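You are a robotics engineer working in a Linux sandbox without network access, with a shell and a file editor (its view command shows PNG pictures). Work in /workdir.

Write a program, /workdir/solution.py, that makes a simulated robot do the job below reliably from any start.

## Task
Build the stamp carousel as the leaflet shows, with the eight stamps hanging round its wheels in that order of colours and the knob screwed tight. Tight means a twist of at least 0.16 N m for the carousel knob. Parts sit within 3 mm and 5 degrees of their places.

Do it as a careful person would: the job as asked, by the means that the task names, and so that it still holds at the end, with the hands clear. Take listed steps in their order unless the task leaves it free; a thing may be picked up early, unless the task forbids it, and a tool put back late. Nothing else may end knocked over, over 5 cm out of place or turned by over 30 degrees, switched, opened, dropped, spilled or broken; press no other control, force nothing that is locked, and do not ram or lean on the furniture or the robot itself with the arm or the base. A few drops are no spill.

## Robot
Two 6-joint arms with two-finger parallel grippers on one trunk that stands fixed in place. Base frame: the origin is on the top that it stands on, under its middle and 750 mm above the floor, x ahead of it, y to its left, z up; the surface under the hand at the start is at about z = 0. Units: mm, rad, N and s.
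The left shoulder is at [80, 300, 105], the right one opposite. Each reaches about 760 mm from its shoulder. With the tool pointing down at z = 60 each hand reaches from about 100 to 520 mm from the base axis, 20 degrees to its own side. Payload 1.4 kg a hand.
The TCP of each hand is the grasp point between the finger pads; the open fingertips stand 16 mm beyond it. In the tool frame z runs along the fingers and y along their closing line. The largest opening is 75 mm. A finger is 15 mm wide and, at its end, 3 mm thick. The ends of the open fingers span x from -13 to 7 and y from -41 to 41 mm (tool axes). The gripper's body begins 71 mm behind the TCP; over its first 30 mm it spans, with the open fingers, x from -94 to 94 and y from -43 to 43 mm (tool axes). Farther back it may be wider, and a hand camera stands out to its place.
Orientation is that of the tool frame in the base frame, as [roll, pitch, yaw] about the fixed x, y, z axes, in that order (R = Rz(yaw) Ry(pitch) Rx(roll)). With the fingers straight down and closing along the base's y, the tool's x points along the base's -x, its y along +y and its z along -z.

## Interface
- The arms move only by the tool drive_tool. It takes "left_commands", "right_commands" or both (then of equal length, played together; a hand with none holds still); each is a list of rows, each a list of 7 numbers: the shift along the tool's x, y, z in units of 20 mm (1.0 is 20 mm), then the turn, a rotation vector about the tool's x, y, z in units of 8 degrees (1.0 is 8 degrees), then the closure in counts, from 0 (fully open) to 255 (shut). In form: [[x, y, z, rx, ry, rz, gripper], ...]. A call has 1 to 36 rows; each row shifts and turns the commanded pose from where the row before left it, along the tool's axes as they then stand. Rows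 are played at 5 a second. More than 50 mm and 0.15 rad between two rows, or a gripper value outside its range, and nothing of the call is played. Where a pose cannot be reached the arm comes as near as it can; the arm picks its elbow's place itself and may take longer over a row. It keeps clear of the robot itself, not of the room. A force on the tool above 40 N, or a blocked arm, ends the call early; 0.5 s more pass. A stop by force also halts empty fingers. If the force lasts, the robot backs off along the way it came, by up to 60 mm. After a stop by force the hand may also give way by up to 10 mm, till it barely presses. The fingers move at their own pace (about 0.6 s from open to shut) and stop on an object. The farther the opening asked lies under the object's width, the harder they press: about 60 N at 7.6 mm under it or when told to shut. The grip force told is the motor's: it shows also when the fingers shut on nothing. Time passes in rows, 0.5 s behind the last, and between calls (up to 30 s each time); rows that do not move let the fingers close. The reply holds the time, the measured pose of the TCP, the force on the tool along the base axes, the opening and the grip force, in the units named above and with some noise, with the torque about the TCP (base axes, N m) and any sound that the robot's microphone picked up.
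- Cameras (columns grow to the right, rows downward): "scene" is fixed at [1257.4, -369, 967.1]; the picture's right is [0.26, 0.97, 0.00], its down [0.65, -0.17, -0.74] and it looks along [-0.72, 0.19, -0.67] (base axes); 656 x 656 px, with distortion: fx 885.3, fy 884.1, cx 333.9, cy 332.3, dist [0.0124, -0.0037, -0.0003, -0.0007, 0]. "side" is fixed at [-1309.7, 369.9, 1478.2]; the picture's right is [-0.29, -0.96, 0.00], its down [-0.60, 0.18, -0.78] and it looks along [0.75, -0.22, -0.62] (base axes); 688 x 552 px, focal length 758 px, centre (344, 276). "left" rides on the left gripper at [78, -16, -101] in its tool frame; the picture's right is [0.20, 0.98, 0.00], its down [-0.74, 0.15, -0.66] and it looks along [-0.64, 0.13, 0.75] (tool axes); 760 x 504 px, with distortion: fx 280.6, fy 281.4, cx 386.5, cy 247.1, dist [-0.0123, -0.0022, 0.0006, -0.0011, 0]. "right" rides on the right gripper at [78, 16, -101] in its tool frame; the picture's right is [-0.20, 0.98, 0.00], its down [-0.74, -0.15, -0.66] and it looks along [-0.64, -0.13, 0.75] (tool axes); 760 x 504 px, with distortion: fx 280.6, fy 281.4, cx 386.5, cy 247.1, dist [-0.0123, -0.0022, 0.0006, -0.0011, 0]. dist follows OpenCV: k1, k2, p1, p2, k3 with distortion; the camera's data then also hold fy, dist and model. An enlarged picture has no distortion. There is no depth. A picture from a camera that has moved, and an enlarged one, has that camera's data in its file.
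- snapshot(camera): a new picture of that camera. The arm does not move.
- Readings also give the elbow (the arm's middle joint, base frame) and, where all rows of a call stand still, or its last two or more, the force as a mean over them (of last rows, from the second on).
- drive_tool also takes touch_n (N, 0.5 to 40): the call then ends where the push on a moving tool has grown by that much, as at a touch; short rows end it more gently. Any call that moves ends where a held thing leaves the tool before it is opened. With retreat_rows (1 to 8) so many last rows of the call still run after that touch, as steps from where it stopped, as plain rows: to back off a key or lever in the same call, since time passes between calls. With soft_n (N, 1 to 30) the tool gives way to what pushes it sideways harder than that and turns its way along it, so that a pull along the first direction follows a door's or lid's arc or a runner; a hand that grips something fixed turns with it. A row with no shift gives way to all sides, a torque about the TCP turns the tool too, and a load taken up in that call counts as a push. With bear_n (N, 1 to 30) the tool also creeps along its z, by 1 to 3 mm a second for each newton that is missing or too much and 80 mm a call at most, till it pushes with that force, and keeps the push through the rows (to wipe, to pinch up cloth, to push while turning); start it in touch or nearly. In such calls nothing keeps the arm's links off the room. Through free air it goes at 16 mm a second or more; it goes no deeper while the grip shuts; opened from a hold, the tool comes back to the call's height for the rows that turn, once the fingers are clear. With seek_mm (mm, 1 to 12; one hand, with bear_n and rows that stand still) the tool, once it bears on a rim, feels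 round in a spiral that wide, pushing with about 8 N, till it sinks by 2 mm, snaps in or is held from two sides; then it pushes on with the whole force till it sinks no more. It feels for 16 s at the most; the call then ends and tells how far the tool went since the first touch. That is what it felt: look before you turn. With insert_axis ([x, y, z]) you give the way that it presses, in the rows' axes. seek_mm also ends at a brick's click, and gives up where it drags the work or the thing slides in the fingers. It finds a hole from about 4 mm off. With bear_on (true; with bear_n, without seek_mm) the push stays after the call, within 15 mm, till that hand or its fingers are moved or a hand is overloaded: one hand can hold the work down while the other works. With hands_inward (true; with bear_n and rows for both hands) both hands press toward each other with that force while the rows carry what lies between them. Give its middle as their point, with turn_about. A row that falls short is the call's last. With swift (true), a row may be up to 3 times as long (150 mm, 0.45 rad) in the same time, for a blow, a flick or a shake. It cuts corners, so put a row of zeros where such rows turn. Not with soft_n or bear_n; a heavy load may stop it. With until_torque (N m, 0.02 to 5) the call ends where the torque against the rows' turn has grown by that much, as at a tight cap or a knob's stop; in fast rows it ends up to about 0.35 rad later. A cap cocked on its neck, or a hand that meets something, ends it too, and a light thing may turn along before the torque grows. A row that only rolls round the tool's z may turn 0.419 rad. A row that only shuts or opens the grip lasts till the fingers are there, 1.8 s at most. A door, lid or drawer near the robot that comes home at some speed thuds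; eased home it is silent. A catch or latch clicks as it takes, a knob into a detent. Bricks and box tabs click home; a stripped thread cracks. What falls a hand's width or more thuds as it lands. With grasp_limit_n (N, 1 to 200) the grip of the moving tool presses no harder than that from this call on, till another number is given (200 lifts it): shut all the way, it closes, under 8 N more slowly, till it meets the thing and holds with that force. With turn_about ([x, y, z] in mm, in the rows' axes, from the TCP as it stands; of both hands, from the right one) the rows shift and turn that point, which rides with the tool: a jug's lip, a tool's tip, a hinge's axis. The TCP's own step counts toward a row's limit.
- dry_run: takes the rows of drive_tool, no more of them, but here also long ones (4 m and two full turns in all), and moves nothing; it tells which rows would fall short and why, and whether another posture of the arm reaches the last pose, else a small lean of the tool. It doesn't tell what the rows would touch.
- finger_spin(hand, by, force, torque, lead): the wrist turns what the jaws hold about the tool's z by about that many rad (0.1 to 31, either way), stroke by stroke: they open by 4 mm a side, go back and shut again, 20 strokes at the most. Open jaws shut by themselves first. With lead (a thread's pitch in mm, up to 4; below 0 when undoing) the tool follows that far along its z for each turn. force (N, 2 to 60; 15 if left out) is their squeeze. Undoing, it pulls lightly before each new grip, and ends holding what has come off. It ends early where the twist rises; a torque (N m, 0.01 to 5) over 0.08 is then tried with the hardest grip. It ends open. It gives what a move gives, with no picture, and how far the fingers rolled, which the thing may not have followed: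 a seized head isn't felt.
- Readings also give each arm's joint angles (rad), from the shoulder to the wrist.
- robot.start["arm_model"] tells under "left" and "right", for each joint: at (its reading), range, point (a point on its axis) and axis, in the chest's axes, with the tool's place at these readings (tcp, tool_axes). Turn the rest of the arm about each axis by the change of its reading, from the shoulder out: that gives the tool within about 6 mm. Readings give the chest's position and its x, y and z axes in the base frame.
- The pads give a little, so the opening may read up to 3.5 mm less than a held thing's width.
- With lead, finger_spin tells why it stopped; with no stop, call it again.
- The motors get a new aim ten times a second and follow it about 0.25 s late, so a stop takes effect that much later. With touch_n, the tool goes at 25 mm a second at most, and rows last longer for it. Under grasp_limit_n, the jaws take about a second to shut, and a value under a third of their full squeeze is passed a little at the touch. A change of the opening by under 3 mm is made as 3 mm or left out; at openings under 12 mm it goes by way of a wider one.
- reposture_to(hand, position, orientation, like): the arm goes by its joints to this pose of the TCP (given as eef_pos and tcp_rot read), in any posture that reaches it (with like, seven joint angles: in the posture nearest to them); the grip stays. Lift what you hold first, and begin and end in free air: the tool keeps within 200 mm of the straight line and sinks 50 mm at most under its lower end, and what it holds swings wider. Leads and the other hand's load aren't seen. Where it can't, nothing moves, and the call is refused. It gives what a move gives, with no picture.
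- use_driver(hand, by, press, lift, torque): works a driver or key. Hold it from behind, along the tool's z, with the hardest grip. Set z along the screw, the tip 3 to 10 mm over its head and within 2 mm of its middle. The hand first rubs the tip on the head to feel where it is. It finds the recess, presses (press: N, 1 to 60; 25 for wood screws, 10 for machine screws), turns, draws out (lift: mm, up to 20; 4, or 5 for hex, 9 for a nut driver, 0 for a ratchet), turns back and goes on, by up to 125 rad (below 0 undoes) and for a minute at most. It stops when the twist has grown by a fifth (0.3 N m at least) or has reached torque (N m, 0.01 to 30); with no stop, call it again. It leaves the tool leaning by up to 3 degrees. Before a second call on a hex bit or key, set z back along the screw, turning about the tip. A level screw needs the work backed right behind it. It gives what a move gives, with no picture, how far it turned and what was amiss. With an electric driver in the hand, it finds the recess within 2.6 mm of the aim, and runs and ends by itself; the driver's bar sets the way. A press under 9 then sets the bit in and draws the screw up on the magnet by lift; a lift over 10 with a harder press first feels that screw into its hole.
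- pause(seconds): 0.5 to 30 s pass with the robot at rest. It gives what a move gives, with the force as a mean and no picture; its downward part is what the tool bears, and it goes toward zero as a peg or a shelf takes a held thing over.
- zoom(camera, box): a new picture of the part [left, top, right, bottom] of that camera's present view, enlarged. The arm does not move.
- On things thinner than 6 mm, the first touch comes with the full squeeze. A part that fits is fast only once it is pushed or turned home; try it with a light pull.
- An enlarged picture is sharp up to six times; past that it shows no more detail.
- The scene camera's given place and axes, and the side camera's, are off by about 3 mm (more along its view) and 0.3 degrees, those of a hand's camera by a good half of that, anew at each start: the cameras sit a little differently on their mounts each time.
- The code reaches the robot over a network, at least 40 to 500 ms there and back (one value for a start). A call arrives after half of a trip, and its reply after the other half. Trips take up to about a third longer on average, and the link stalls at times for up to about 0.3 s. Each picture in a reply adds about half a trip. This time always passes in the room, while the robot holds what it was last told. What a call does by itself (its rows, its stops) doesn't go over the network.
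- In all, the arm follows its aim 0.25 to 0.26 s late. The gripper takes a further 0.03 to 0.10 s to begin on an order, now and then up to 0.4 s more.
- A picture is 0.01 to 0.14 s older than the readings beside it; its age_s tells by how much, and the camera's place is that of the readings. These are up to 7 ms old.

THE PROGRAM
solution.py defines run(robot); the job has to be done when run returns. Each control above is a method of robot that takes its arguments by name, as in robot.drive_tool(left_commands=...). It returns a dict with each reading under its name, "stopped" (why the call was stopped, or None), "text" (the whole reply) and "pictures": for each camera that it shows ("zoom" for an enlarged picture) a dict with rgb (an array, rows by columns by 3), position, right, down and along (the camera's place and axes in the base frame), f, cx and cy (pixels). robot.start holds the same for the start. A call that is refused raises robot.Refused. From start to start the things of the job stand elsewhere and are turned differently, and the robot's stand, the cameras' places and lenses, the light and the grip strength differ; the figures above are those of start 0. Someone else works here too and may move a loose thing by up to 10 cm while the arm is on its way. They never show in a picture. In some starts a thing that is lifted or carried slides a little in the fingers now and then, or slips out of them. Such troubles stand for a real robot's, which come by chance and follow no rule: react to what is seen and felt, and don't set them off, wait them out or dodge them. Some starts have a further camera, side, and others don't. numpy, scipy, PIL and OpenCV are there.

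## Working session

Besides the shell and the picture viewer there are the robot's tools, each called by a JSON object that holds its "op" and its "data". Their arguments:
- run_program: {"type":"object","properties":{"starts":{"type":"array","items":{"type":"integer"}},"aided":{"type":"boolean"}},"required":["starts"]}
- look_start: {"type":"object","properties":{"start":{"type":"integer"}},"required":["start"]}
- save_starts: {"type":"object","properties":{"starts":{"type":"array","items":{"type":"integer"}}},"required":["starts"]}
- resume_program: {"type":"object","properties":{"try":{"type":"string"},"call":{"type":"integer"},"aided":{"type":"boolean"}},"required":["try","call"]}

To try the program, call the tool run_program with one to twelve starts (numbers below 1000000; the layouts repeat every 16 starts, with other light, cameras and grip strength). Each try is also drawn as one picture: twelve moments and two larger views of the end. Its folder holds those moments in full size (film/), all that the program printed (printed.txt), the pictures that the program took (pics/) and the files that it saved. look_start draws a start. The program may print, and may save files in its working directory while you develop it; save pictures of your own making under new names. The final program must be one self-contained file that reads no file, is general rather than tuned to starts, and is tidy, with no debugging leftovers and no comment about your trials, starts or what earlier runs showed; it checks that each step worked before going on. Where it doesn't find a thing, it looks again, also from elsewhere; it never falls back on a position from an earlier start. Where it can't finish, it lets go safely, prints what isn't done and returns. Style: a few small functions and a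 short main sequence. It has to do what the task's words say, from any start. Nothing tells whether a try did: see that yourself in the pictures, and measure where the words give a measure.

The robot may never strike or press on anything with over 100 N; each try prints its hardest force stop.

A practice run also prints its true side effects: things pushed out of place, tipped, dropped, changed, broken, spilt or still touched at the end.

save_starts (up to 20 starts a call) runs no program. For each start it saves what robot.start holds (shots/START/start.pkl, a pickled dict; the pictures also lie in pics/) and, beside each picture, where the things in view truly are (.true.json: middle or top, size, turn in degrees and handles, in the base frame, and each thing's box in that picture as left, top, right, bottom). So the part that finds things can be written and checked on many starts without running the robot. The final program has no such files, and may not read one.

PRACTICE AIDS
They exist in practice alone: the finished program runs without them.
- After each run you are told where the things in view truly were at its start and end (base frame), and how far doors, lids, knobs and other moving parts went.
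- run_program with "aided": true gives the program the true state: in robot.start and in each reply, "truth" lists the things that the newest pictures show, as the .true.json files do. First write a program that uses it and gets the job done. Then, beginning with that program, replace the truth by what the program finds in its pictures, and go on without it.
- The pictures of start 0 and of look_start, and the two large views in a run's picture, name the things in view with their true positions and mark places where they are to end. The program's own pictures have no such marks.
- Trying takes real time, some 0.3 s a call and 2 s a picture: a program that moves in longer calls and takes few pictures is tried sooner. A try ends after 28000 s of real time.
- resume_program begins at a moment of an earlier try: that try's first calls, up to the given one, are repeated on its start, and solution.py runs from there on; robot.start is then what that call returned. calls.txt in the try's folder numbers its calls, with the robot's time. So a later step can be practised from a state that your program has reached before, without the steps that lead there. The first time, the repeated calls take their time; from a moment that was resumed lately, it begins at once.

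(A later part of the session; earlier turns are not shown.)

{"op": "run_program", "data": {"starts": [11008,11009,11010,11011,11012,11013,11014,11015]}}

```text
start 11008: the program ran to its end; ended at 1888 s after 1276 calls; force stops 0; side effects: none; picture: runs/077_start11008/film.png
truly, at the start (base frame, mm): carousel foot middle [353.0, -38.0, 91.0], turned -147.0 degrees; spacer tube middle [177.0, -24.0, 36.0], turned -154.0 degrees; large stamp wheel middle [253.0, 201.0, 19.0], turned -135.0 degrees; urgent stamp middle [462.0, -249.0, 43.0], turned -43.0 degrees; shipped stamp middle [136.0, 45.0, 43.0], turned 147.0 degrees; checked stamp middle [466.0, -341.0, 43.0], turned -43.0 degrees; draft stamp middle [178.0, 85.0, 43.0], turned 43.0 degrees; void stamp middle [51.0, -68.0, 14.0], turned -56.0 degrees; spacer tube middle [636.0, -227.0, 36.0], turned 31.0 degrees; small stamp wheel middle [571.0, -123.0, 19.0], turned 132.0 degrees; filed stamp middle [141.0, -47.0, 43.0], turned -38.0 degrees; received stamp middle [418.0, -297.0, 43.0], turned -43.0 degrees; export stamp middle [510.0, -293.0, 43.0], turned -43.0 degrees; carousel knob middle [620.0, -268.0, 20.0], turned 60.0 degrees; tape roll middle [403.0, 382.0, 24.0], turned -135.0 degrees; right stamp board middle [541.0, -260.0, 12.0], turned -43.0 degrees
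truly, at the end (base frame, mm): carousel foot middle [353.0, -38.0, 91.0], turned -148.0 degrees; spacer tube middle [353.0, -38.0, 123.0], turned -108.0 degrees; large stamp wheel middle [353.0, -39.0, 84.0], turned 174.0 degrees; urgent stamp middle [404.0, -28.0, 65.0], turned -50.0 degrees; shipped stamp middle [359.0, 14.0, 65.0], turned 171.0 degrees; checked stamp middle [305.0, -16.0, 65.0], turned 32.0 degrees; draft stamp middle [317.0, -78.0, 65.0], turned 14.0 degrees; void stamp middle [379.0, -84.0, 65.0], turned 86.0 degrees; spacer tube middle [353.0, -38.0, 46.0], turned 161.0 degrees; small stamp wheel middle [353.0, -38.0, 161.0], turned 103.0 degrees; filed stamp middle [390.0, -29.0, 142.0], turned -56.0 degrees; received stamp middle [327.0, -10.0, 142.0], turned 55.0 degrees; export stamp middle [342.0, -74.0, 142.0], turned -5.0 degrees; carousel knob middle [353.0, -38.0, 185.0], turned 119.0 degrees; left stamp board middle [205.0, 99.0, 12.0], turned -45.0 degrees; tape roll middle [403.0, 382.0, 24.0], turned -135.0 degrees
The carousel is built and its knob is tight.

start 11009: the program ran to its end; ended at 1985 s after 1365 calls; force stops 0; side effects: none; picture: runs/077_start11009/film.png
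truly, at the start (base frame, mm): carousel foot middle [324.0, -73.0, 91.0], turned -48.0 degrees; spacer tube middle [106.0, 92.0, 36.0], turned -45.0 degrees; large stamp wheel middle [253.0, 147.0, 19.0], turned -45.0 degrees; urgent stamp middle [440.0, -272.0, 43.0], turned -34.0 degrees; shipped stamp middle [62.0, 126.0, 35.0], turned -119.0 degrees; checked stamp middle [458.0, -362.0, 43.0], turned -34.0 degrees; draft stamp middle [107.0, 1.0, 43.0], turned -103.0 degrees; void stamp middle [103.0, -105.0, 14.0], turned 134.0 degrees; spacer tube middle [626.0, -272.0, 36.0], turned -65.0 degrees; small stamp wheel middle [536.0, -199.0, 19.0], turned -34.0 degrees; filed stamp middle [191.0, 59.0, 43.0], turned -89.0 degrees; received stamp middle [404.0, -326.0, 43.0], turned -34.0 degrees; export stamp middle [494.0, -308.0, 43.0], turned -34.0 degrees; carousel knob middle [665.0, -227.0, 20.0], turned 142.0 degrees; tape roll middle [403.0, 382.0, 24.0], turned -135.0 degrees; right stamp board middle [519.0, -270.0, 12.0], turned -34.0 degrees
truly, at the end (base frame, mm): carousel foot middle [325.0, -73.0, 91.0], turned -49.0 degrees; spacer tube middle [325.0, -73.0, 46.0], turned -89.0 degrees; large stamp wheel middle [325.0, -73.0, 84.0], turned -92.0 degrees; urgent stamp middle [273.0, -72.0, 65.0], turned 25.0 degrees; shipped stamp middle [307.0, -122.0, 65.0], turned -154.0 degrees; checked stamp middle [366.0, -105.0, 65.0], turned 81.0 degrees; draft stamp middle [368.0, -43.0, 65.0], turned -67.0 degrees; void stamp middle [310.0, -23.0, 65.0], turned -3.0 degrees; spacer tube middle [325.0, -73.0, 123.0], turned -30.0 degrees; small stamp wheel middle [324.0, -73.0, 161.0], turned 28.0 degrees; filed stamp middle [285.0, -72.0, 142.0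], turned -126.0 degrees; received stamp middle [342.0, -107.0, 142.0], turned 57.0 degrees; export stamp middle [345.0, -41.0, 142.0], turned 17.0 degrees; carousel knob middle [325.0, -73.0, 185.0], turned 179.0 degrees; left stamp board middle [205.0, 99.0, 12.0], turned -45.0 degrees; tape roll middle [403.0, 382.0, 24.0], turned -135.0 degrees
Trouble: the right arm was stopped: the part slipped out of its fingers
The carousel is built and its knob is tight.

start 11010: the program ran to its end; ended at 2046 s after 1263 calls; force stops 0; side effects: none; picture: runs/077_start11010/film.png
truly, at the start (base frame, mm): carousel foot middle [371.0, -48.0, 91.0], turned -47.0 degrees; spacer tube middle [82.0, 131.0, 28.0], turned 122.0 degrees; large stamp wheel middle [313.0, 123.0, 19.0], turned 135.0 degrees; urgent stamp middle [443.0, -225.0, 43.0], turned -41.0 degrees; shipped stamp middle [173.0, -25.0, 43.0], turned -45.0 degrees; checked stamp middle [450.0, -316.0, 43.0], turned -41.0 degrees; draft stamp middle [173.0, 67.0, 43.0], turned -45.0 degrees; void stamp middle [109.0, 68.0, 43.0], turned -62.0 degrees; spacer tube middle [645.0, -92.0, 8.0], turned -39.0 degrees; small stamp wheel middle [547.0, -164.0, 19.0], turned -41.0 degrees; filed stamp middle [214.0, 6.0, 43.0], turned -112.0 degrees; received stamp middle [400.0, -274.0, 43.0], turned -41.0 degrees; export stamp middle [492.0, -267.0, 43.0], turned -41.0 degrees; carousel knob middle [704.0, -240.0, 12.0], turned -129.0 degrees; tape roll middle [403.0, 382.0, 24.0], turned -135.0 degrees; right stamp board middle [521.0, -233.0, 12.0], turned -41.0 degrees
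truly, at the end (base frame, mm): carousel foot middle [371.0, -49.0, 91.0], turned -47.0 degrees; spacer tube middle [371.0, -49.0, 46.0], turned 144.0 degrees; large stamp wheel middle [370.0, -49.0, 84.0], turned 96.0 degrees; urgent stamp middle [332.0, -84.0, 65.0], turned -14.0 degrees; shipped stamp middle [392.0, -96.0, 65.0], turned -80.0 degrees; checked stamp middle [423.0, -43.0, 65.0], turned -50.0 degrees; draft stamp middle [381.0, 2.0, 65.0], turned -46.0 degrees; void stamp middle [325.0, -23.0, 65.0], turned -19.0 degrees; spacer tube middle [371.0, -49.0, 123.0], turned -83.0 degrees; small stamp wheel middle [371.0, -48.0, 161.0], turned -46.0 degrees; filed stamp middle [343.0, -76.0, 142.0], turned -125.0 degrees; received stamp middle [408.0, -59.0, 142.0], turned -27.0 degrees; export stamp middle [362.0, -12.0, 142.0], turned 11.0 degrees; carousel knob middle [371.0, -49.0, 185.0], turned -98.0 degrees; left stamp board middle [205.0, 99.0, 12.0], turned -45.0 degrees; tape roll middle [403.0, 382.0, 24.0], turned -135.0 degrees
The carousel is built and its knob is tight.

start 11011: the program ran to its end; ended at 1831 s after 1272 calls; force stops 0; side effects: none; picture: runs/077_start11011/film.png
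truly, at the start (base frame, mm): carousel foot middle [339.0, -49.0, 91.0], turned -143.0 degrees; spacer tube middle [141.0, 8.0, 36.0], turned 114.0 degrees; large stamp wheel middle [253.0, 147.0, 19.0], turned -45.0 degrees; urgent stamp middle [455.0, -228.0, 43.0], turned -44.0 degrees; shipped stamp middle [173.0, -25.0, 43.0], turned -45.0 degrees; checked stamp middle [456.0, -320.0, 43.0], turned -44.0 degrees; draft stamp middle [62.0, 145.0, 35.0], turned -60.0 degrees; void stamp middle [163.0, 89.0, 43.0], turned 83.0 degrees; spacer tube middle [527.0, -340.0, 36.0], turned -44.0 degrees; small stamp wheel middle [599.0, -131.0, 19.0], turned 41.0 degrees; filed stamp middle [219.0, 21.0, 43.0], turned -45.0 degrees; received stamp middle [409.0, -274.0, 43.0], turned -44.0 degrees; export stamp middle [655.0, -234.0, 43.0], turned -9.0 degrees; carousel knob middle [595.0, -280.0, 20.0], turned -44.0 degrees; tape roll middle [403.0, 382.0, 24.0], turned -135.0 degrees; right stamp board middle [533.0, -241.0, 12.0], turned -44.0 degrees
truly, at the end (base frame, mm): carousel foot middle [339.0, -50.0, 91.0], turned -144.0 degrees; spacer tube middle [339.0, -50.0, 123.0], turned 79.0 degrees; large stamp wheel middle [340.0, -49.0, 84.0], turned -75.0 degrees; urgent stamp middle [388.0, -68.0, 65.0], turned 12.0 degrees; shipped stamp middle [372.0, -9.0, 65.0], turned -52.0 degrees; checked stamp middle [311.0, -5.0, 65.0], turned -46.0 degrees; draft stamp middle [289.0, -63.0, 65.0], turned -132.0 degrees; void stamp middle [336.0, -102.0, 65.0], turned 30.0 degrees; spacer tube middle [339.0, -50.0, 46.0], turned 36.0 degrees; small stamp wheel middle [339.0, -50.0, 161.0], turned 67.0 degrees; filed stamp middle [374.0, -65.0, 142.0], turned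 -11.0 degrees; received stamp middle [334.0, -12.0, 142.0], turned 19.0 degrees; export stamp middle [309.0, -73.0, 142.0], turned 21.0 degrees; carousel knob middle [339.0, -50.0, 185.0], turned 12.0 degrees; left stamp board middle [205.0, 99.0, 12.0], turned -45.0 degrees; tape roll middle [403.0, 382.0, 24.0], turned -135.0 degrees
The carousel is built and its knob is tight.

start 11012: the program ran to its end; ended at 1917 s after 1297 calls; force stops 0; side effects: none; picture: runs/077_start11012/film.png
truly, at the start (base frame, mm): carousel foot middle [271.0, 133.0, 91.0], turned -177.0 degrees; spacer tube middle [254.0, 459.0, 28.0], turned 148.0 degrees; large stamp wheel middle [421.0, 320.0, 19.0], turned 7.0 degrees; urgent stamp middle [284.0, -68.0, 43.0], turned -93.0 degrees; shipped stamp middle [186.0, 279.0, 43.0], turned 16.0 degrees; checked stamp middle [215.0, -129.0, 43.0], turned -93.0 degrees; draft stamp middle [265.0, 256.0, 43.0], turned 72.0 degrees; void stamp middle [315.0, 291.0, 43.0], turned 85.0 degrees; spacer tube middle [246.0, -196.0, 36.0], turned -93.0 degrees; small stamp wheel middle [415.0, -69.0, 19.0], turned -6.0 degrees; filed stamp middle [219.0, 331.0, 43.0], turned -101.0 degrees; received stamp middle [219.0, -64.0, 43.0], turned -93.0 degrees; export stamp middle [430.0, -213.0, 43.0], turned -25.0 degrees; carousel knob middle [373.0, -274.0, 12.0], turned 74.0 degrees; left stamp board middle [315.0, 325.0, 12.0], turned -90.0 degrees; ballpoint pen middle [271.0, -320.0, 4.0], turned -172.0 degrees
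truly, at the end (base frame, mm): carousel foot middle [271.0, 132.0, 91.0], turned -177.0 degrees; spacer tube middle [270.0, 133.0, 123.0], turned 84.0 degrees; large stamp wheel middle [271.0, 133.0, 84.0], turned -11.0 degrees; urgent stamp middle [248.0, 180.0, 65.0], turned -99.0 degrees; shipped stamp middle [220.0, 126.0, 65.0], turned 4.0 degrees; checked stamp middle [261.0, 81.0, 65.0], turned -53.0 degrees; draft stamp middle [317.0, 107.0, 65.0], turned 52.0 degrees; void stamp middle [310.0, 168.0, 65.0], turned 9.0 degrees; spacer tube middle [271.0, 133.0, 46.0], turned -46.0 degrees; small stamp wheel middle [271.0, 133.0, 161.0], turned -34.0 degrees; filed stamp middle [254.0, 168.0, 142.0], turned 172.0 degrees; received stamp middle [249.0, 101.0, 142.0], turned -91.0 degrees; export stamp middle [309.0, 130.0, 142.0], turned 7.0 degrees; carousel knob middle [271.0, 132.0, 185.0], turned 125.0 degrees; left stamp board middle [315.0, 325.0, 12.0], turned -90.0 degrees; right stamp board middle [325.0, -135.0, 12.0], turned -93.0 degrees
truly, parts that move: file cover turns from 0 (shut) to 178 (open) degrees: -0 at the start, -0 to -0 on the way, -0 at the end
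The carousel is built and its knob is tight.

start 11013: the program ran to its end; ended at 1755 s after 1305 calls; force stops 0; side effects: none; picture: runs/077_start11013/film.png
truly, at the start (base frame, mm): carousel foot middle [376.0, -35.0, 91.0], turned -135.0 degrees; spacer tube middle [201.0, 75.0, 36.0], turned -89.0 degrees; large stamp wheel middle [238.0, 172.0, 19.0], turned -36.0 degrees; urgent stamp middle [432.0, -222.0, 43.0], turned -45.0 degrees; shipped stamp middle [187.0, -11.0, 43.0], turned -36.0 degrees; checked stamp middle [641.0, -203.0, 43.0], turned 127.0 degrees; draft stamp middle [225.0, 24.0, 43.0], turned 12.0 degrees; void stamp middle [151.0, 80.0, 43.0], turned 59.0 degrees; spacer tube middle [504.0, -334.0, 36.0], turned -45.0 degrees; small stamp wheel middle [540.0, -169.0, 19.0], turned -45.0 degrees; filed stamp middle [97.0, -83.0, 14.0], turned -31.0 degrees; received stamp middle [387.0, -268.0, 43.0], turned -45.0 degrees; export stamp middle [712.0, -249.0, 35.0], turned -50.0 degrees; carousel knob middle [572.0, -275.0, 20.0], turned -45.0 degrees; tape roll middle [403.0, 382.0, 24.0], turned -135.0 degrees; right stamp board middle [510.0, -235.0, 12.0], turned -45.0 degrees
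truly, at the end (base frame, mm): carousel foot middle [376.0, -35.0, 91.0], turned -135.0 degrees; spacer tube middle [376.0, -35.0, 123.0], turned -103.0 degrees; large stamp wheel middle [377.0, -35.0, 84.0], turned -74.0 degrees; urgent stamp middle [327.0, -49.0, 65.0], turned -29.0 degrees; shipped stamp middle [375.0, -87.0, 65.0], turned -66.0 degrees; checked stamp middle [425.0, -52.0, 65.0], turned -170.0 degrees; draft stamp middle [409.0, 7.0, 65.0], turned 19.0 degrees; void stamp middle [347.0, 9.0, 65.0], turned 45.0 degrees; spacer tube middle [376.0, -35.0, 46.0], turned -3.0 degrees; small stamp wheel middle [377.0, -34.0, 161.0], turned -74.0 degrees; filed stamp middle [340.0, -45.0, 142.0], turned -85.0 degrees; received stamp middle [404.0, -61.0, 142.0], turned -55.0 degrees; export stamp middle [386.0, 3.0, 142.0], turned 19.0 degrees; carousel knob middle [376.0, -35.0, 185.0], turned 25.0 degrees; left stamp board middle [198.0, 117.0, 12.0], turned -36.0 degrees; tape roll middle [403.0, 382.0, 24.0], turned -135.0 degrees
The carousel is built and its knob is tight.

start 11014: the program ran to its end; ended at 1951 s after 1269 calls; force stops 0; side effects: none; picture: runs/077_start11014/film.png
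truly, at the start (base frame, mm): carousel foot middle [351.0, -51.0, 91.0], turned -57.0 degrees; spacer tube middle [112.0, 69.0, 36.0], turned -108.0 degrees; large stamp wheel middle [235.0, 173.0, 19.0], turned -37.0 degrees; urgent stamp middle [440.0, -224.0, 43.0], turned -49.0 degrees; shipped stamp middle [89.0, 116.0, 43.0], turned -91.0 degrees; checked stamp middle [434.0, -316.0, 43.0], turned -49.0 degrees; draft stamp middle [173.0, 67.0, 43.0], turned -45.0 degrees; void stamp middle [154.0, -4.0, 43.0], turned 127.0 degrees; spacer tube middle [502.0, -342.0, 36.0], turned -49.0 degrees; small stamp wheel middle [615.0, -166.0, 19.0], turned -140.0 degrees; filed stamp middle [219.0, 21.0, 43.0], turned -45.0 degrees; received stamp middle [391.0, -266.0, 43.0], turned -49.0 degrees; export stamp middle [483.0, -273.0, 43.0], turned -49.0 degrees; carousel knob middle [666.0, -312.0, 12.0], turned -117.0 degrees; right stamp board middle [517.0, -244.0, 12.0], turned -49.0 degrees; tape roll middle [403.0, 382.0, 24.0], turned -135.0 degrees
truly, at the end (base frame, mm): carousel foot middle [351.0, -51.0, 91.0], turned -57.0 degrees; spacer tube middle [351.0, -51.0, 46.0], turned -160.0 degrees; large stamp wheel middle [351.0, -51.0, 84.0], turned -44.0 degrees; urgent stamp middle [315.0, -89.0, 65.0], turned -11.0 degrees; shipped stamp middle [375.0, -98.0, 65.0], turned -141.0 degrees; checked stamp middle [402.0, -42.0, 65.0], turned -47.0 degrees; draft stamp middle [358.0, 1.0, 65.0], turned -42.0 degrees; void stamp middle [304.0, -29.0, 65.0], turned 98.0 degrees; spacer tube middle [351.0, -51.0, 123.0], turned -26.0 degrees; small stamp wheel middle [351.0, -52.0, 161.0], turned -164.0 degrees; filed stamp middle [324.0, -79.0, 142.0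], turned -78.0 degrees; received stamp middle [389.0, -61.0, 142.0], turned -25.0 degrees; export stamp middle [341.0, -15.0, 142.0], turned 27.0 degrees; carousel knob middle [351.0, -51.0, 185.0], turned 127.0 degrees; left stamp board middle [205.0, 99.0, 12.0], turned -45.0 degrees; tape roll middle [403.0, 382.0, 24.0], turned -135.0 degrees
The carousel is built and its knob is tight.

start 11015: the program ran to its end; ended at 1827 s after 1224 calls; force stops 0; side effects: none; picture: runs/077_start11015/film.png
truly, at the start (base frame, mm): carousel foot middle [313.0, -4.0, 91.0], turned -94.0 degrees; spacer tube middle [241.0, 269.0, 36.0], turned 99.0 degrees; large stamp wheel middle [388.0, 184.0, 19.0], turned 2.0 degrees; urgent stamp middle [437.0, -314.0, 43.0], turned -133.0 degrees; shipped stamp middle [205.0, 160.0, 43.0], turned -90.0 degrees; checked stamp middle [193.0, -268.0, 43.0], turned -80.0 degrees; draft stamp middle [255.0, 318.0, 43.0], turned 26.0 degrees; void stamp middle [85.0, 167.0, 14.0], turned 78.0 degrees; spacer tube middle [391.0, -307.0, 36.0], turned 17.0 degrees; small stamp wheel middle [398.0, -189.0, 19.0], turned -148.0 degrees; filed stamp middle [270.0, 160.0, 43.0], turned -90.0 degrees; received stamp middle [181.0, -204.0, 43.0], turned -80.0 degrees; export stamp middle [257.0, -256.0, 43.0], turned -80.0 degrees; carousel knob middle [329.0, -316.0, 20.0], turned -80.0 degrees; left stamp board middle [315.0, 225.0, 12.0], turned -90.0 degrees; right stamp board middle [301.0, -248.0, 12.0], turned -80.0 degrees
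truly, at the end (base frame, mm): carousel foot middle [313.0, -4.0, 91.0], turned -94.0 degrees; spacer tube middle [314.0, -4.0, 123.0], turned 71.0 degrees; large stamp wheel middle [314.0, -4.0, 84.0], turned -26.0 degrees; urgent stamp middle [291.0, -51.0, 65.0], turned -85.0 degrees; shipped stamp middle [352.0, -41.0, 65.0], turned -78.0 degrees; checked stamp middle [360.0, 21.0, 65.0], turned -96.0 degrees; draft stamp middle [305.0, 46.0, 65.0], turned -85.0 degrees; void stamp middle [262.0, 3.0, 65.0], turned 116.0 degrees; spacer tube middle [313.0, -4.0, 46.0], turned 68.0 degrees; small stamp wheel middle [314.0, -5.0, 161.0], turned -147.0 degrees; filed stamp middle [296.0, -39.0, 142.0], turned -106.0 degrees; received stamp middle [353.0, -2.0, 142.0], turned -31.0 degrees; export stamp middle [293.0, 27.0, 142.0], turned -68.0 degrees; carousel knob middle [313.0, -4.0, 185.0], turned -5.0 degrees; left stamp board middle [315.0, 225.0, 12.0], turned -90.0 degrees; right stamp board middle [301.0, -248.0, 12.0], turned -80.0 degrees
The carousel is built and its knob is tight.
```

```bash
cd /workdir && cmp solution.py /tmp/solution_077.py && echo same && wc solution.py && ls
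```

```text
same
 2120 12640 99649 solution.py
build.py
dev
mc
pics
runs
shots
solution.py
src
start0
```

{"op": "run_program", "data": {"starts": [11016,11017,11018,11019,11020,11021,11022,11023]}}

```text
start 11016: the program ran to its end; ended at 1655 s after 1272 calls; force stops 0; side effects: none; picture: runs/078_start11016/film.png
truly, at the start (base frame, mm): carousel foot middle [365.0, -43.0, 91.0], turned -67.0 degrees; spacer tube middle [125.0, 53.0, 36.0], turned 66.0 degrees; large stamp wheel middle [251.0, 179.0, 19.0], turned -59.0 degrees; urgent stamp middle [449.0, -210.0, 43.0], turned -39.0 degrees; shipped stamp middle [144.0, 2.0, 43.0], turned -86.0 degrees; checked stamp middle [459.0, -302.0, 43.0], turned -39.0 degrees; draft stamp middle [173.0, 67.0, 43.0], turned -45.0 degrees; void stamp middle [36.0, 169.0, 14.0], turned -137.0 degrees; spacer tube middle [615.0, -220.0, 36.0], turned 168.0 degrees; small stamp wheel middle [581.0, -114.0, 19.0], turned -123.0 degrees; filed stamp middle [205.0, -16.0, 43.0], turned 75.0 degrees; received stamp middle [409.0, -261.0, 43.0], turned -39.0 degrees; export stamp middle [500.0, -251.0, 43.0], turned -39.0 degrees; carousel knob middle [696.0, -257.0, 12.0], turned 54.0 degrees; tape roll middle [403.0, 382.0, 24.0], turned -135.0 degrees; right stamp board middle [528.0, -216.0, 12.0], turned -39.0 degrees
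truly, at the end (base frame, mm): carousel foot middle [365.0, -43.0, 91.0], turned -68.0 degrees; spacer tube middle [365.0, -44.0, 46.0], turned 49.0 degrees; large stamp wheel middle [366.0, -44.0, 84.0], turned -106.0 degrees; urgent stamp middle [398.0, -85.0, 65.0], turned 5.0 degrees; shipped stamp middle [414.0, -25.0, 65.0], turned -58.0 degrees; checked stamp middle [363.0, 9.0, 65.0], turned -31.0 degrees; draft stamp middle [314.0, -29.0, 65.0], turned -22.0 degrees; void stamp middle [336.0, -87.0, 65.0], turned -45.0 degrees; spacer tube middle [365.0, -43.0, 123.0], turned -151.0 degrees; small stamp wheel middle [366.0, -43.0, 161.0], turned -83.0 degrees; filed stamp middle [388.0, -74.0, 142.0], turned 93.0 degrees; received stamp middle [380.0, -8.0, 142.0], turned -12.0 degrees; export stamp middle [327.0, -48.0, 142.0], turned -27.0 degrees; carousel knob middle [365.0, -43.0, 185.0], turned 103.0 degrees; left stamp board middle [205.0, 99.0, 12.0], turned -45.0 degrees; tape roll middle [403.0, 382.0, 24.0], turned -135.0 degrees
The carousel is built and its knob is tight.

start 11017: the program ran to its end; ended at 1792 s after 1282 calls; force stops 0; side effects: none; picture: runs/078_start11017/film.png
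truly, at the start (base frame, mm): carousel foot middle [324.0, 116.0, 91.0], turned -80.0 degrees; spacer tube middle [202.0, 434.0, 28.0], turned 103.0 degrees; large stamp wheel middle [393.0, 308.0, 19.0], turned -93.0 degrees; urgent stamp middle [273.0, -106.0, 43.0], turned -86.0 degrees; shipped stamp middle [151.0, 260.0, 35.0], turned 127.0 degrees; checked stamp middle [213.0, -175.0, 43.0], turned -86.0 degrees; draft stamp middle [279.0, 314.0, 43.0], turned -93.0 degrees; void stamp middle [204.0, 338.0, 43.0], turned 137.0 degrees; spacer tube middle [252.0, -237.0, 36.0], turned -86.0 degrees; small stamp wheel middle [440.0, -204.0, 19.0], turned -5.0 degrees; filed stamp middle [236.0, 249.0, 43.0], turned 29.0 degrees; received stamp middle [463.0, -92.0, 43.0], turned 41.0 degrees; export stamp middle [366.0, -115.0, 43.0], turned 85.0 degrees; carousel knob middle [342.0, -239.0, 20.0], turned -86.0 degrees; left stamp board middle [324.0, 312.0, 12.0], turned -93.0 degrees; ballpoint pen middle [271.0, -320.0, 4.0], turned -172.0 degrees
truly, at the end (base frame, mm): carousel foot middle [324.0, 115.0, 91.0], turned -80.0 degrees; spacer tube middle [324.0, 115.0, 123.0], turned 10.0 degrees; large stamp wheel middle [325.0, 115.0, 84.0], turned -146.0 degrees; urgent stamp middle [323.0, 63.0, 65.0], turned -59.0 degrees; shipped stamp middle [374.0, 97.0, 65.0], turned 100.0 degrees; checked stamp middle [357.0, 156.0, 65.0], turned -72.0 degrees; draft stamp middle [296.0, 158.0, 65.0], turned -168.0 degrees; void stamp middle [275.0, 101.0, 65.0], turned 12.0 degrees; spacer tube middle [324.0, 115.0, 46.0], turned -58.0 degrees; small stamp wheel middle [324.0, 116.0, 161.0], turned -4.0 degrees; filed stamp middle [322.0, 76.0, 142.0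], turned 15.0 degrees; received stamp middle [359.0, 132.0, 142.0], turned 47.0 degrees; export stamp middle [293.0, 136.0, 142.0], turned 103.0 degrees; carousel knob middle [324.0, 115.0, 185.0], turned -36.0 degrees; left stamp board middle [324.0, 312.0, 12.0], turned -93.0 degrees; right stamp board middle [322.0, -168.0, 12.0], turned -86.0 degrees
The carousel is built and its knob is tight.

start 11018: the program ran to its end; ended at 1967 s after 1311 calls; force stops 0; side effects: none; picture: runs/078_start11018/film.png
truly, at the start (base frame, mm): carousel foot middle [378.0, 160.0, 91.0], turned -111.0 degrees; spacer tube middle [257.0, 502.0, 28.0], turned -107.0 degrees; large stamp wheel middle [424.0, 347.0, 19.0], turned 10.0 degrees; urgent stamp middle [291.0, -46.0, 43.0], turned -85.0 degrees; shipped stamp middle [135.0, 317.0, 14.0], turned 80.0 degrees; checked stamp middle [232.0, -115.0, 43.0], turned -85.0 degrees; draft stamp middle [264.0, 319.0, 43.0], turned -71.0 degrees; void stamp middle [307.0, 400.0, 43.0], turned 159.0 degrees; spacer tube middle [272.0, -177.0, 36.0], turned -85.0 degrees; small stamp wheel middle [441.0, -22.0, 19.0], turned -8.0 degrees; filed stamp middle [249.0, 386.0, 43.0], turned 7.0 degrees; received stamp middle [384.0, -132.0, 43.0], turned -17.0 degrees; export stamp middle [436.0, -197.0, 43.0], turned -71.0 degrees; carousel knob middle [466.0, -122.0, 20.0], turned -32.0 degrees; ballpoint pen middle [321.0, -270.0, 4.0], turned -172.0 degrees; left stamp board middle [365.0, 375.0, 12.0], turned -90.0 degrees
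truly, at the end (base frame, mm): carousel foot middle [378.0, 159.0, 91.0], turned -112.0 degrees; spacer tube middle [378.0, 159.0, 123.0], turned -141.0 degrees; large stamp wheel middle [378.0, 159.0, 84.0], turned -33.0 degrees; urgent stamp middle [375.0, 212.0, 65.0], turned -42.0 degrees; shipped stamp middle [326.0, 172.0, 65.0], turned 41.0 degrees; checked stamp middle [350.0, 115.0, 65.0], turned -80.0 degrees; draft stamp middle [411.0, 118.0, 65.0], turned -130.0 degrees; void stamp middle [428.0, 178.0, 65.0], turned 167.0 degrees; spacer tube middle [378.0, 159.0, 46.0], turned -26.0 degrees; small stamp wheel middle [378.0, 159.0, 161.0], turned -58.0 degrees; filed stamp middle [377.0, 197.0, 142.0], turned -100.0 degrees; received stamp middle [345.0, 138.0, 142.0], turned -2.0 degrees; export stamp middle [412.0, 141.0, 142.0], turned -53.0 degrees; carousel knob middle [378.0, 159.0, 185.0], turned 21.0 degrees; left stamp board middle [365.0, 375.0, 12.0], turned -90.0 degrees; right stamp board middle [341.0, -106.0, 12.0], turned -85.0 degrees
truly, parts that move: file cover turns from 0 (shut) to 178 (open) degrees: -0 at the start, -0 to -0 on the way, -0 at the end
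The carousel is built and its knob is tight.

start 11019: the program ran to its end; ended at 2271 s after 1599 calls; force stops 0; side effects: none; picture: runs/078_start11019/film.png
truly, at the start (base frame, mm): carousel foot middle [358.0, 186.0, 91.0], turned 86.0 degrees; spacer tube middle [221.0, 371.0, 36.0], turned 80.0 degrees; large stamp wheel middle [442.0, 406.0, 19.0], turned -81.0 degrees; urgent stamp middle [479.0, -262.0, 14.0], turned -15.0 degrees; shipped stamp middle [296.0, 472.0, 43.0], turned 150.0 degrees; checked stamp middle [255.0, -95.0, 43.0], turned -90.0 degrees; draft stamp middle [275.0, 329.0, 43.0], turned 0.0 degrees; void stamp middle [259.0, 373.0, 43.0], turned -88.0 degrees; spacer tube middle [290.0, -160.0, 36.0], turned -90.0 degrees; small stamp wheel middle [490.0, -19.0, 19.0], turned 175.0 degrees; filed stamp middle [327.0, 310.0, 43.0], turned -88.0 degrees; received stamp middle [255.0, -30.0, 43.0], turned -90.0 degrees; export stamp middle [320.0, -95.0, 43.0], turned -90.0 degrees; carousel knob middle [453.0, -154.0, 20.0], turned 89.0 degrees; left stamp board middle [369.0, 377.0, 12.0], turned -88.0 degrees; ballpoint pen middle [321.0, -270.0, 4.0], turned -172.0 degrees
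truly, at the end (base frame, mm): carousel foot middle [358.0, 186.0, 91.0], turned 86.0 degrees; spacer tube middle [359.0, 186.0, 123.0], turned 41.0 degrees; large stamp wheel middle [359.0, 186.0, 84.0], turned -114.0 degrees; urgent stamp middle [410.0, 196.0, 65.0], turned -67.0 degrees; shipped stamp middle [364.0, 238.0, 65.0], turned 95.0 degrees; checked stamp middle [310.0, 208.0, 65.0], turned -58.0 degrees; draft stamp middle [324.0, 147.0, 65.0], turned -60.0 degrees; void stamp middle [384.0, 140.0, 65.0], turned -162.0 degrees; spacer tube middle [359.0, 186.0, 46.0], turned -41.0 degrees; small stamp wheel middle [359.0, 186.0, 161.0], turned -138.0 degrees; filed stamp middle [397.0, 194.0, 142.0], turned -112.0 degrees; received stamp middle [332.0, 215.0, 142.0], turned -37.0 degrees; export stamp middle [346.0, 149.0, 142.0], turned -74.0 degrees; carousel knob middle [358.0, 186.0, 185.0], turned 132.0 degrees; left stamp board middle [369.0, 377.0, 12.0], turned -88.0 degrees; ballpoint pen middle [321.0, -270.0, 4.0], turned -172.0 degrees
truly, parts that move: file cover turns from 0 (shut) to 178 (open) degrees: -0 at the start, -0 to -0 on the way, -0 at the end
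Trouble: the knob does not take the thread
The carousel is built and its knob is tight.

start 11020: the program ran to its end; ended at 384 s after 189 calls; force stops 0; side effects: none; picture: runs/078_start11020/film.png
truly, at the start (base frame, mm): carousel foot middle [335.0, 8.0, 91.0], turned -80.0 degrees; spacer tube middle [200.0, 269.0, 36.0], turned -151.0 degrees; large stamp wheel middle [397.0, 184.0, 19.0], turned -98.0 degrees; urgent stamp middle [259.0, -163.0, 43.0], turned -90.0 degrees; shipped stamp middle [205.0, 160.0, 43.0], turned -90.0 degrees; checked stamp middle [450.0, -393.0, 14.0], turned -10.0 degrees; draft stamp middle [254.0, 247.0, 43.0], turned -155.0 degrees; void stamp middle [205.0, 225.0, 43.0], turned -90.0 degrees; spacer tube middle [228.0, -292.0, 36.0], turned -90.0 degrees; small stamp wheel middle [403.0, -214.0, 19.0], turned 8.0 degrees; filed stamp middle [270.0, 160.0, 43.0], turned -90.0 degrees; received stamp middle [194.0, -162.0, 43.0], turned -90.0 degrees; export stamp middle [258.0, -228.0, 43.0], turned -90.0 degrees; carousel knob middle [386.0, -380.0, 12.0], turned 32.0 degrees; left stamp board middle [315.0, 225.0, 12.0], turned -90.0 degrees; right stamp board middle [303.0, -228.0, 12.0], turned -90.0 degrees
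truly, at the end (base frame, mm): carousel foot middle [335.0, 8.0, 91.0], turned -80.0 degrees; spacer tube middle [200.0, 269.0, 36.0], turned -151.0 degrees; large stamp wheel middle [336.0, 9.0, 84.0], turned -106.0 degrees; urgent stamp middle [259.0, -163.0, 43.0], turned -91.0 degrees; shipped stamp middle [205.0, 160.0, 43.0], turned -90.0 degrees; checked stamp middle [450.0, -393.0, 14.0], turned -10.0 degrees; draft stamp middle [254.0, 247.0, 43.0], turned -155.0 degrees; void stamp middle [195.0, 200.0, 43.0], turned -89.0 degrees; spacer tube middle [335.0, 9.0, 46.0], turned 6.0 degrees; small stamp wheel middle [403.0, -215.0, 19.0], turned 8.0 degrees; filed stamp middle [270.0, 160.0, 43.0], turned -90.0 degrees; received stamp middle [194.0, -162.0, 43.0], turned -91.0 degrees; export stamp middle [258.0, -228.0, 43.0], turned -91.0 degrees; carousel knob middle [386.0, -380.0, 12.0], turned 32.0 degrees; left stamp board middle [315.0, 225.0, 12.0], turned -90.0 degrees; stamp carousel leaflet middle [598.0, -3.0, 133.0], turned -89.0 degrees
Trouble: the right arm was stopped: stopped in row 5 (right hand): the held thing left the tool; the commanded pose is now the measured one
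Trouble: no free way for the arm
Trouble: no free way for the arm
Trouble: no free way for the arm
Trouble: no free way for the arm
Trouble: no free way for the arm
Trouble: no free way for the arm
Not done (no free way for the arm). Not fitted: tube, small wheel, black, blue, green, orange, purple, red, white, yellow, knob. The knob may not be tight.

start 11021: the program ran to its end; ended at 1743 s after 1274 calls; force stops 0; side effects: none; picture: runs/078_start11021/film.png
truly, at the start (base frame, mm): carousel foot middle [307.0, -75.0, 91.0], turned 132.0 degrees; spacer tube middle [103.0, 64.0, 36.0], turned -147.0 degrees; large stamp wheel middle [262.0, 156.0, 19.0], turned -42.0 degrees; urgent stamp middle [460.0, -219.0, 43.0], turned -45.0 degrees; shipped stamp middle [203.0, 63.0, 43.0], turned 88.0 degrees; checked stamp middle [460.0, -311.0, 43.0], turned -45.0 degrees; draft stamp middle [142.0, 96.0, 43.0], turned 136.0 degrees; void stamp middle [109.0, 8.0, 43.0], turned -126.0 degrees; spacer tube middle [643.0, -242.0, 36.0], turned -120.0 degrees; small stamp wheel middle [590.0, -133.0, 19.0], turned -108.0 degrees; filed stamp middle [130.0, -115.0, 14.0], turned -32.0 degrees; received stamp middle [414.0, -265.0, 43.0], turned -45.0 degrees; export stamp middle [506.0, -265.0, 43.0], turned -45.0 degrees; carousel knob middle [686.0, -271.0, 12.0], turned -109.0 degrees; tape roll middle [403.0, 382.0, 24.0], turned -135.0 degrees; right stamp board middle [537.0, -233.0, 12.0], turned -45.0 degrees
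truly, at the end (base frame, mm): carousel foot middle [308.0, -75.0, 91.0], turned 132.0 degrees; spacer tube middle [307.0, -75.0, 46.0], turned 114.0 degrees; large stamp wheel middle [308.0, -75.0, 84.0], turned -94.0 degrees; urgent stamp middle [288.0, -124.0, 65.0], turned -11.0 degrees; shipped stamp middle [348.0, -108.0, 65.0], turned 96.0 degrees; checked stamp middle [352.0, -47.0, 65.0], turned -24.0 degrees; draft stamp middle [295.0, -24.0, 65.0], turned 115.0 degrees; void stamp middle [255.0, -71.0, 65.0], turned -105.0 degrees; spacer tube middle [307.0, -75.0, 123.0], turned -91.0 degrees; small stamp wheel middle [307.0, -75.0, 161.0], turned -21.0 degrees; filed stamp middle [294.0, -111.0, 142.0], turned -87.0 degrees; received stamp middle [345.0, -69.0, 142.0], turned -2.0 degrees; export stamp middle [283.0, -45.0, 142.0], turned 50.0 degrees; carousel knob middle [308.0, -75.0, 185.0], turned -69.0 degrees; left stamp board middle [216.0, 105.0, 12.0], turned -42.0 degrees; tape roll middle [403.0, 382.0, 24.0], turned -135.0 degrees
Trouble: the right arm was stopped: it fell short
The carousel is built and its knob is tight.

start 11022: the program ran to its end; ended at 2177 s after 1320 calls; force stops 0; side effects: none; picture: runs/078_start11022/film.png
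truly, at the start (base frame, mm): carousel foot middle [352.0, -30.0, 91.0], turned 152.0 degrees; spacer tube middle [207.0, 7.0, 36.0], turned 174.0 degrees; large stamp wheel middle [246.0, 160.0, 19.0], turned -41.0 degrees; urgent stamp middle [435.0, -221.0, 43.0], turned -47.0 degrees; shipped stamp middle [152.0, 5.0, 43.0], turned -40.0 degrees; checked stamp middle [432.0, -313.0, 43.0], turned -47.0 degrees; draft stamp middle [120.0, 44.0, 43.0], turned -168.0 degrees; void stamp middle [104.0, -102.0, 14.0], turned 128.0 degrees; spacer tube middle [714.0, -230.0, 28.0], turned 139.0 degrees; small stamp wheel middle [570.0, -138.0, 19.0], turned 138.0 degrees; filed stamp middle [66.0, -61.0, 14.0], turned 132.0 degrees; received stamp middle [388.0, -265.0, 43.0], turned -47.0 degrees; export stamp middle [480.0, -268.0, 43.0], turned -47.0 degrees; carousel knob middle [589.0, -265.0, 20.0], turned -60.0 degrees; tape roll middle [403.0, 382.0, 24.0], turned -135.0 degrees; right stamp board middle [513.0, -237.0, 12.0], turned -47.0 degrees
truly, at the end (base frame, mm): carousel foot middle [352.0, -30.0, 91.0], turned 151.0 degrees; spacer tube middle [353.0, -30.0, 46.0], turned 110.0 degrees; large stamp wheel middle [353.0, -30.0, 84.0], turned -83.0 degrees; urgent stamp middle [398.0, -55.0, 65.0], turned -18.0 degrees; shipped stamp middle [391.0, 6.0, 65.0], turned -36.0 degrees; checked stamp middle [331.0, 17.0, 65.0], turned -74.0 degrees; draft stamp middle [300.0, -36.0, 65.0], turned -162.0 degrees; void stamp middle [343.0, -81.0, 65.0], turned -158.0 degrees; spacer tube middle [352.0, -30.0, 123.0], turned 157.0 degrees; small stamp wheel middle [352.0, -31.0, 161.0], turned 178.0 degrees; filed stamp middle [385.0, -50.0, 142.0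], turned 124.0 degrees; received stamp middle [353.0, 9.0, 142.0], turned -12.0 degrees; export stamp middle [318.0, -49.0, 142.0], turned -5.0 degrees; carousel knob middle [352.0, -30.0, 185.0], turned -8.0 degrees; left stamp board middle [201.0, 108.0, 12.0], turned -41.0 degrees; tape roll middle [403.0, 382.0, 24.0], turned -135.0 degrees
The carousel is built and its knob is tight.

start 11023: the program ran to its end; ended at 1861 s after 1286 calls; force stops 0; side effects: none; picture: runs/078_start11023/film.png
truly, at the start (base frame, mm): carousel foot middle [336.0, -58.0, 91.0], turned -39.0 degrees; spacer tube middle [106.0, 92.0, 36.0], turned -45.0 degrees; large stamp wheel middle [253.0, 147.0, 19.0], turned -45.0 degrees; urgent stamp middle [444.0, -214.0, 43.0], turned -41.0 degrees; shipped stamp middle [159.0, 80.0, 43.0], turned 73.0 degrees; checked stamp middle [451.0, -306.0, 43.0], turned -41.0 degrees; draft stamp middle [216.0, 23.0, 43.0], turned -7.0 degrees; void stamp middle [117.0, 42.0, 43.0], turned -168.0 degrees; spacer tube middle [651.0, -290.0, 28.0], turned 77.0 degrees; small stamp wheel middle [606.0, -148.0, 19.0], turned 39.0 degrees; filed stamp middle [27.0, 157.0, 14.0], turned 55.0 degrees; received stamp middle [401.0, -263.0, 43.0], turned -41.0 degrees; export stamp middle [493.0, -257.0, 43.0], turned -41.0 degrees; carousel knob middle [587.0, -259.0, 20.0], turned -41.0 degrees; tape roll middle [403.0, 382.0, 24.0], turned -135.0 degrees; right stamp board middle [523.0, -223.0, 12.0], turned -41.0 degrees
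truly, at the end (base frame, mm): carousel foot middle [337.0, -59.0, 91.0], turned -40.0 degrees; spacer tube middle [337.0, -59.0, 46.0], turned -49.0 degrees; large stamp wheel middle [337.0, -58.0, 84.0], turned -76.0 degrees; urgent stamp middle [285.0, -72.0, 65.0], turned -19.0 degrees; shipped stamp middle [334.0, -111.0, 65.0], turned 30.0 degrees; checked stamp middle [386.0, -78.0, 65.0], turned 57.0 degrees; draft stamp middle [370.0, -18.0, 65.0], turned 3.0 degrees; void stamp middle [309.0, -14.0, 65.0], turned -114.0 degrees; spacer tube middle [336.0, -59.0, 123.0], turned 124.0 degrees; small stamp wheel middle [336.0, -59.0, 161.0], turned 44.0 degrees; filed stamp middle [298.0, -68.0, 142.0], turned 70.0 degrees; received stamp middle [363.0, -87.0, 142.0], turned -67.0 degrees; export stamp middle [347.0, -22.0, 142.0], turned -5.0 degrees; carousel knob middle [337.0, -59.0, 185.0], turned -4.0 degrees; left stamp board middle [205.0, 99.0, 12.0], turned -45.0 degrees; tape roll middle [403.0, 382.0, 24.0], turned -135.0 degrees
The carousel is built and its knob is tight.
```

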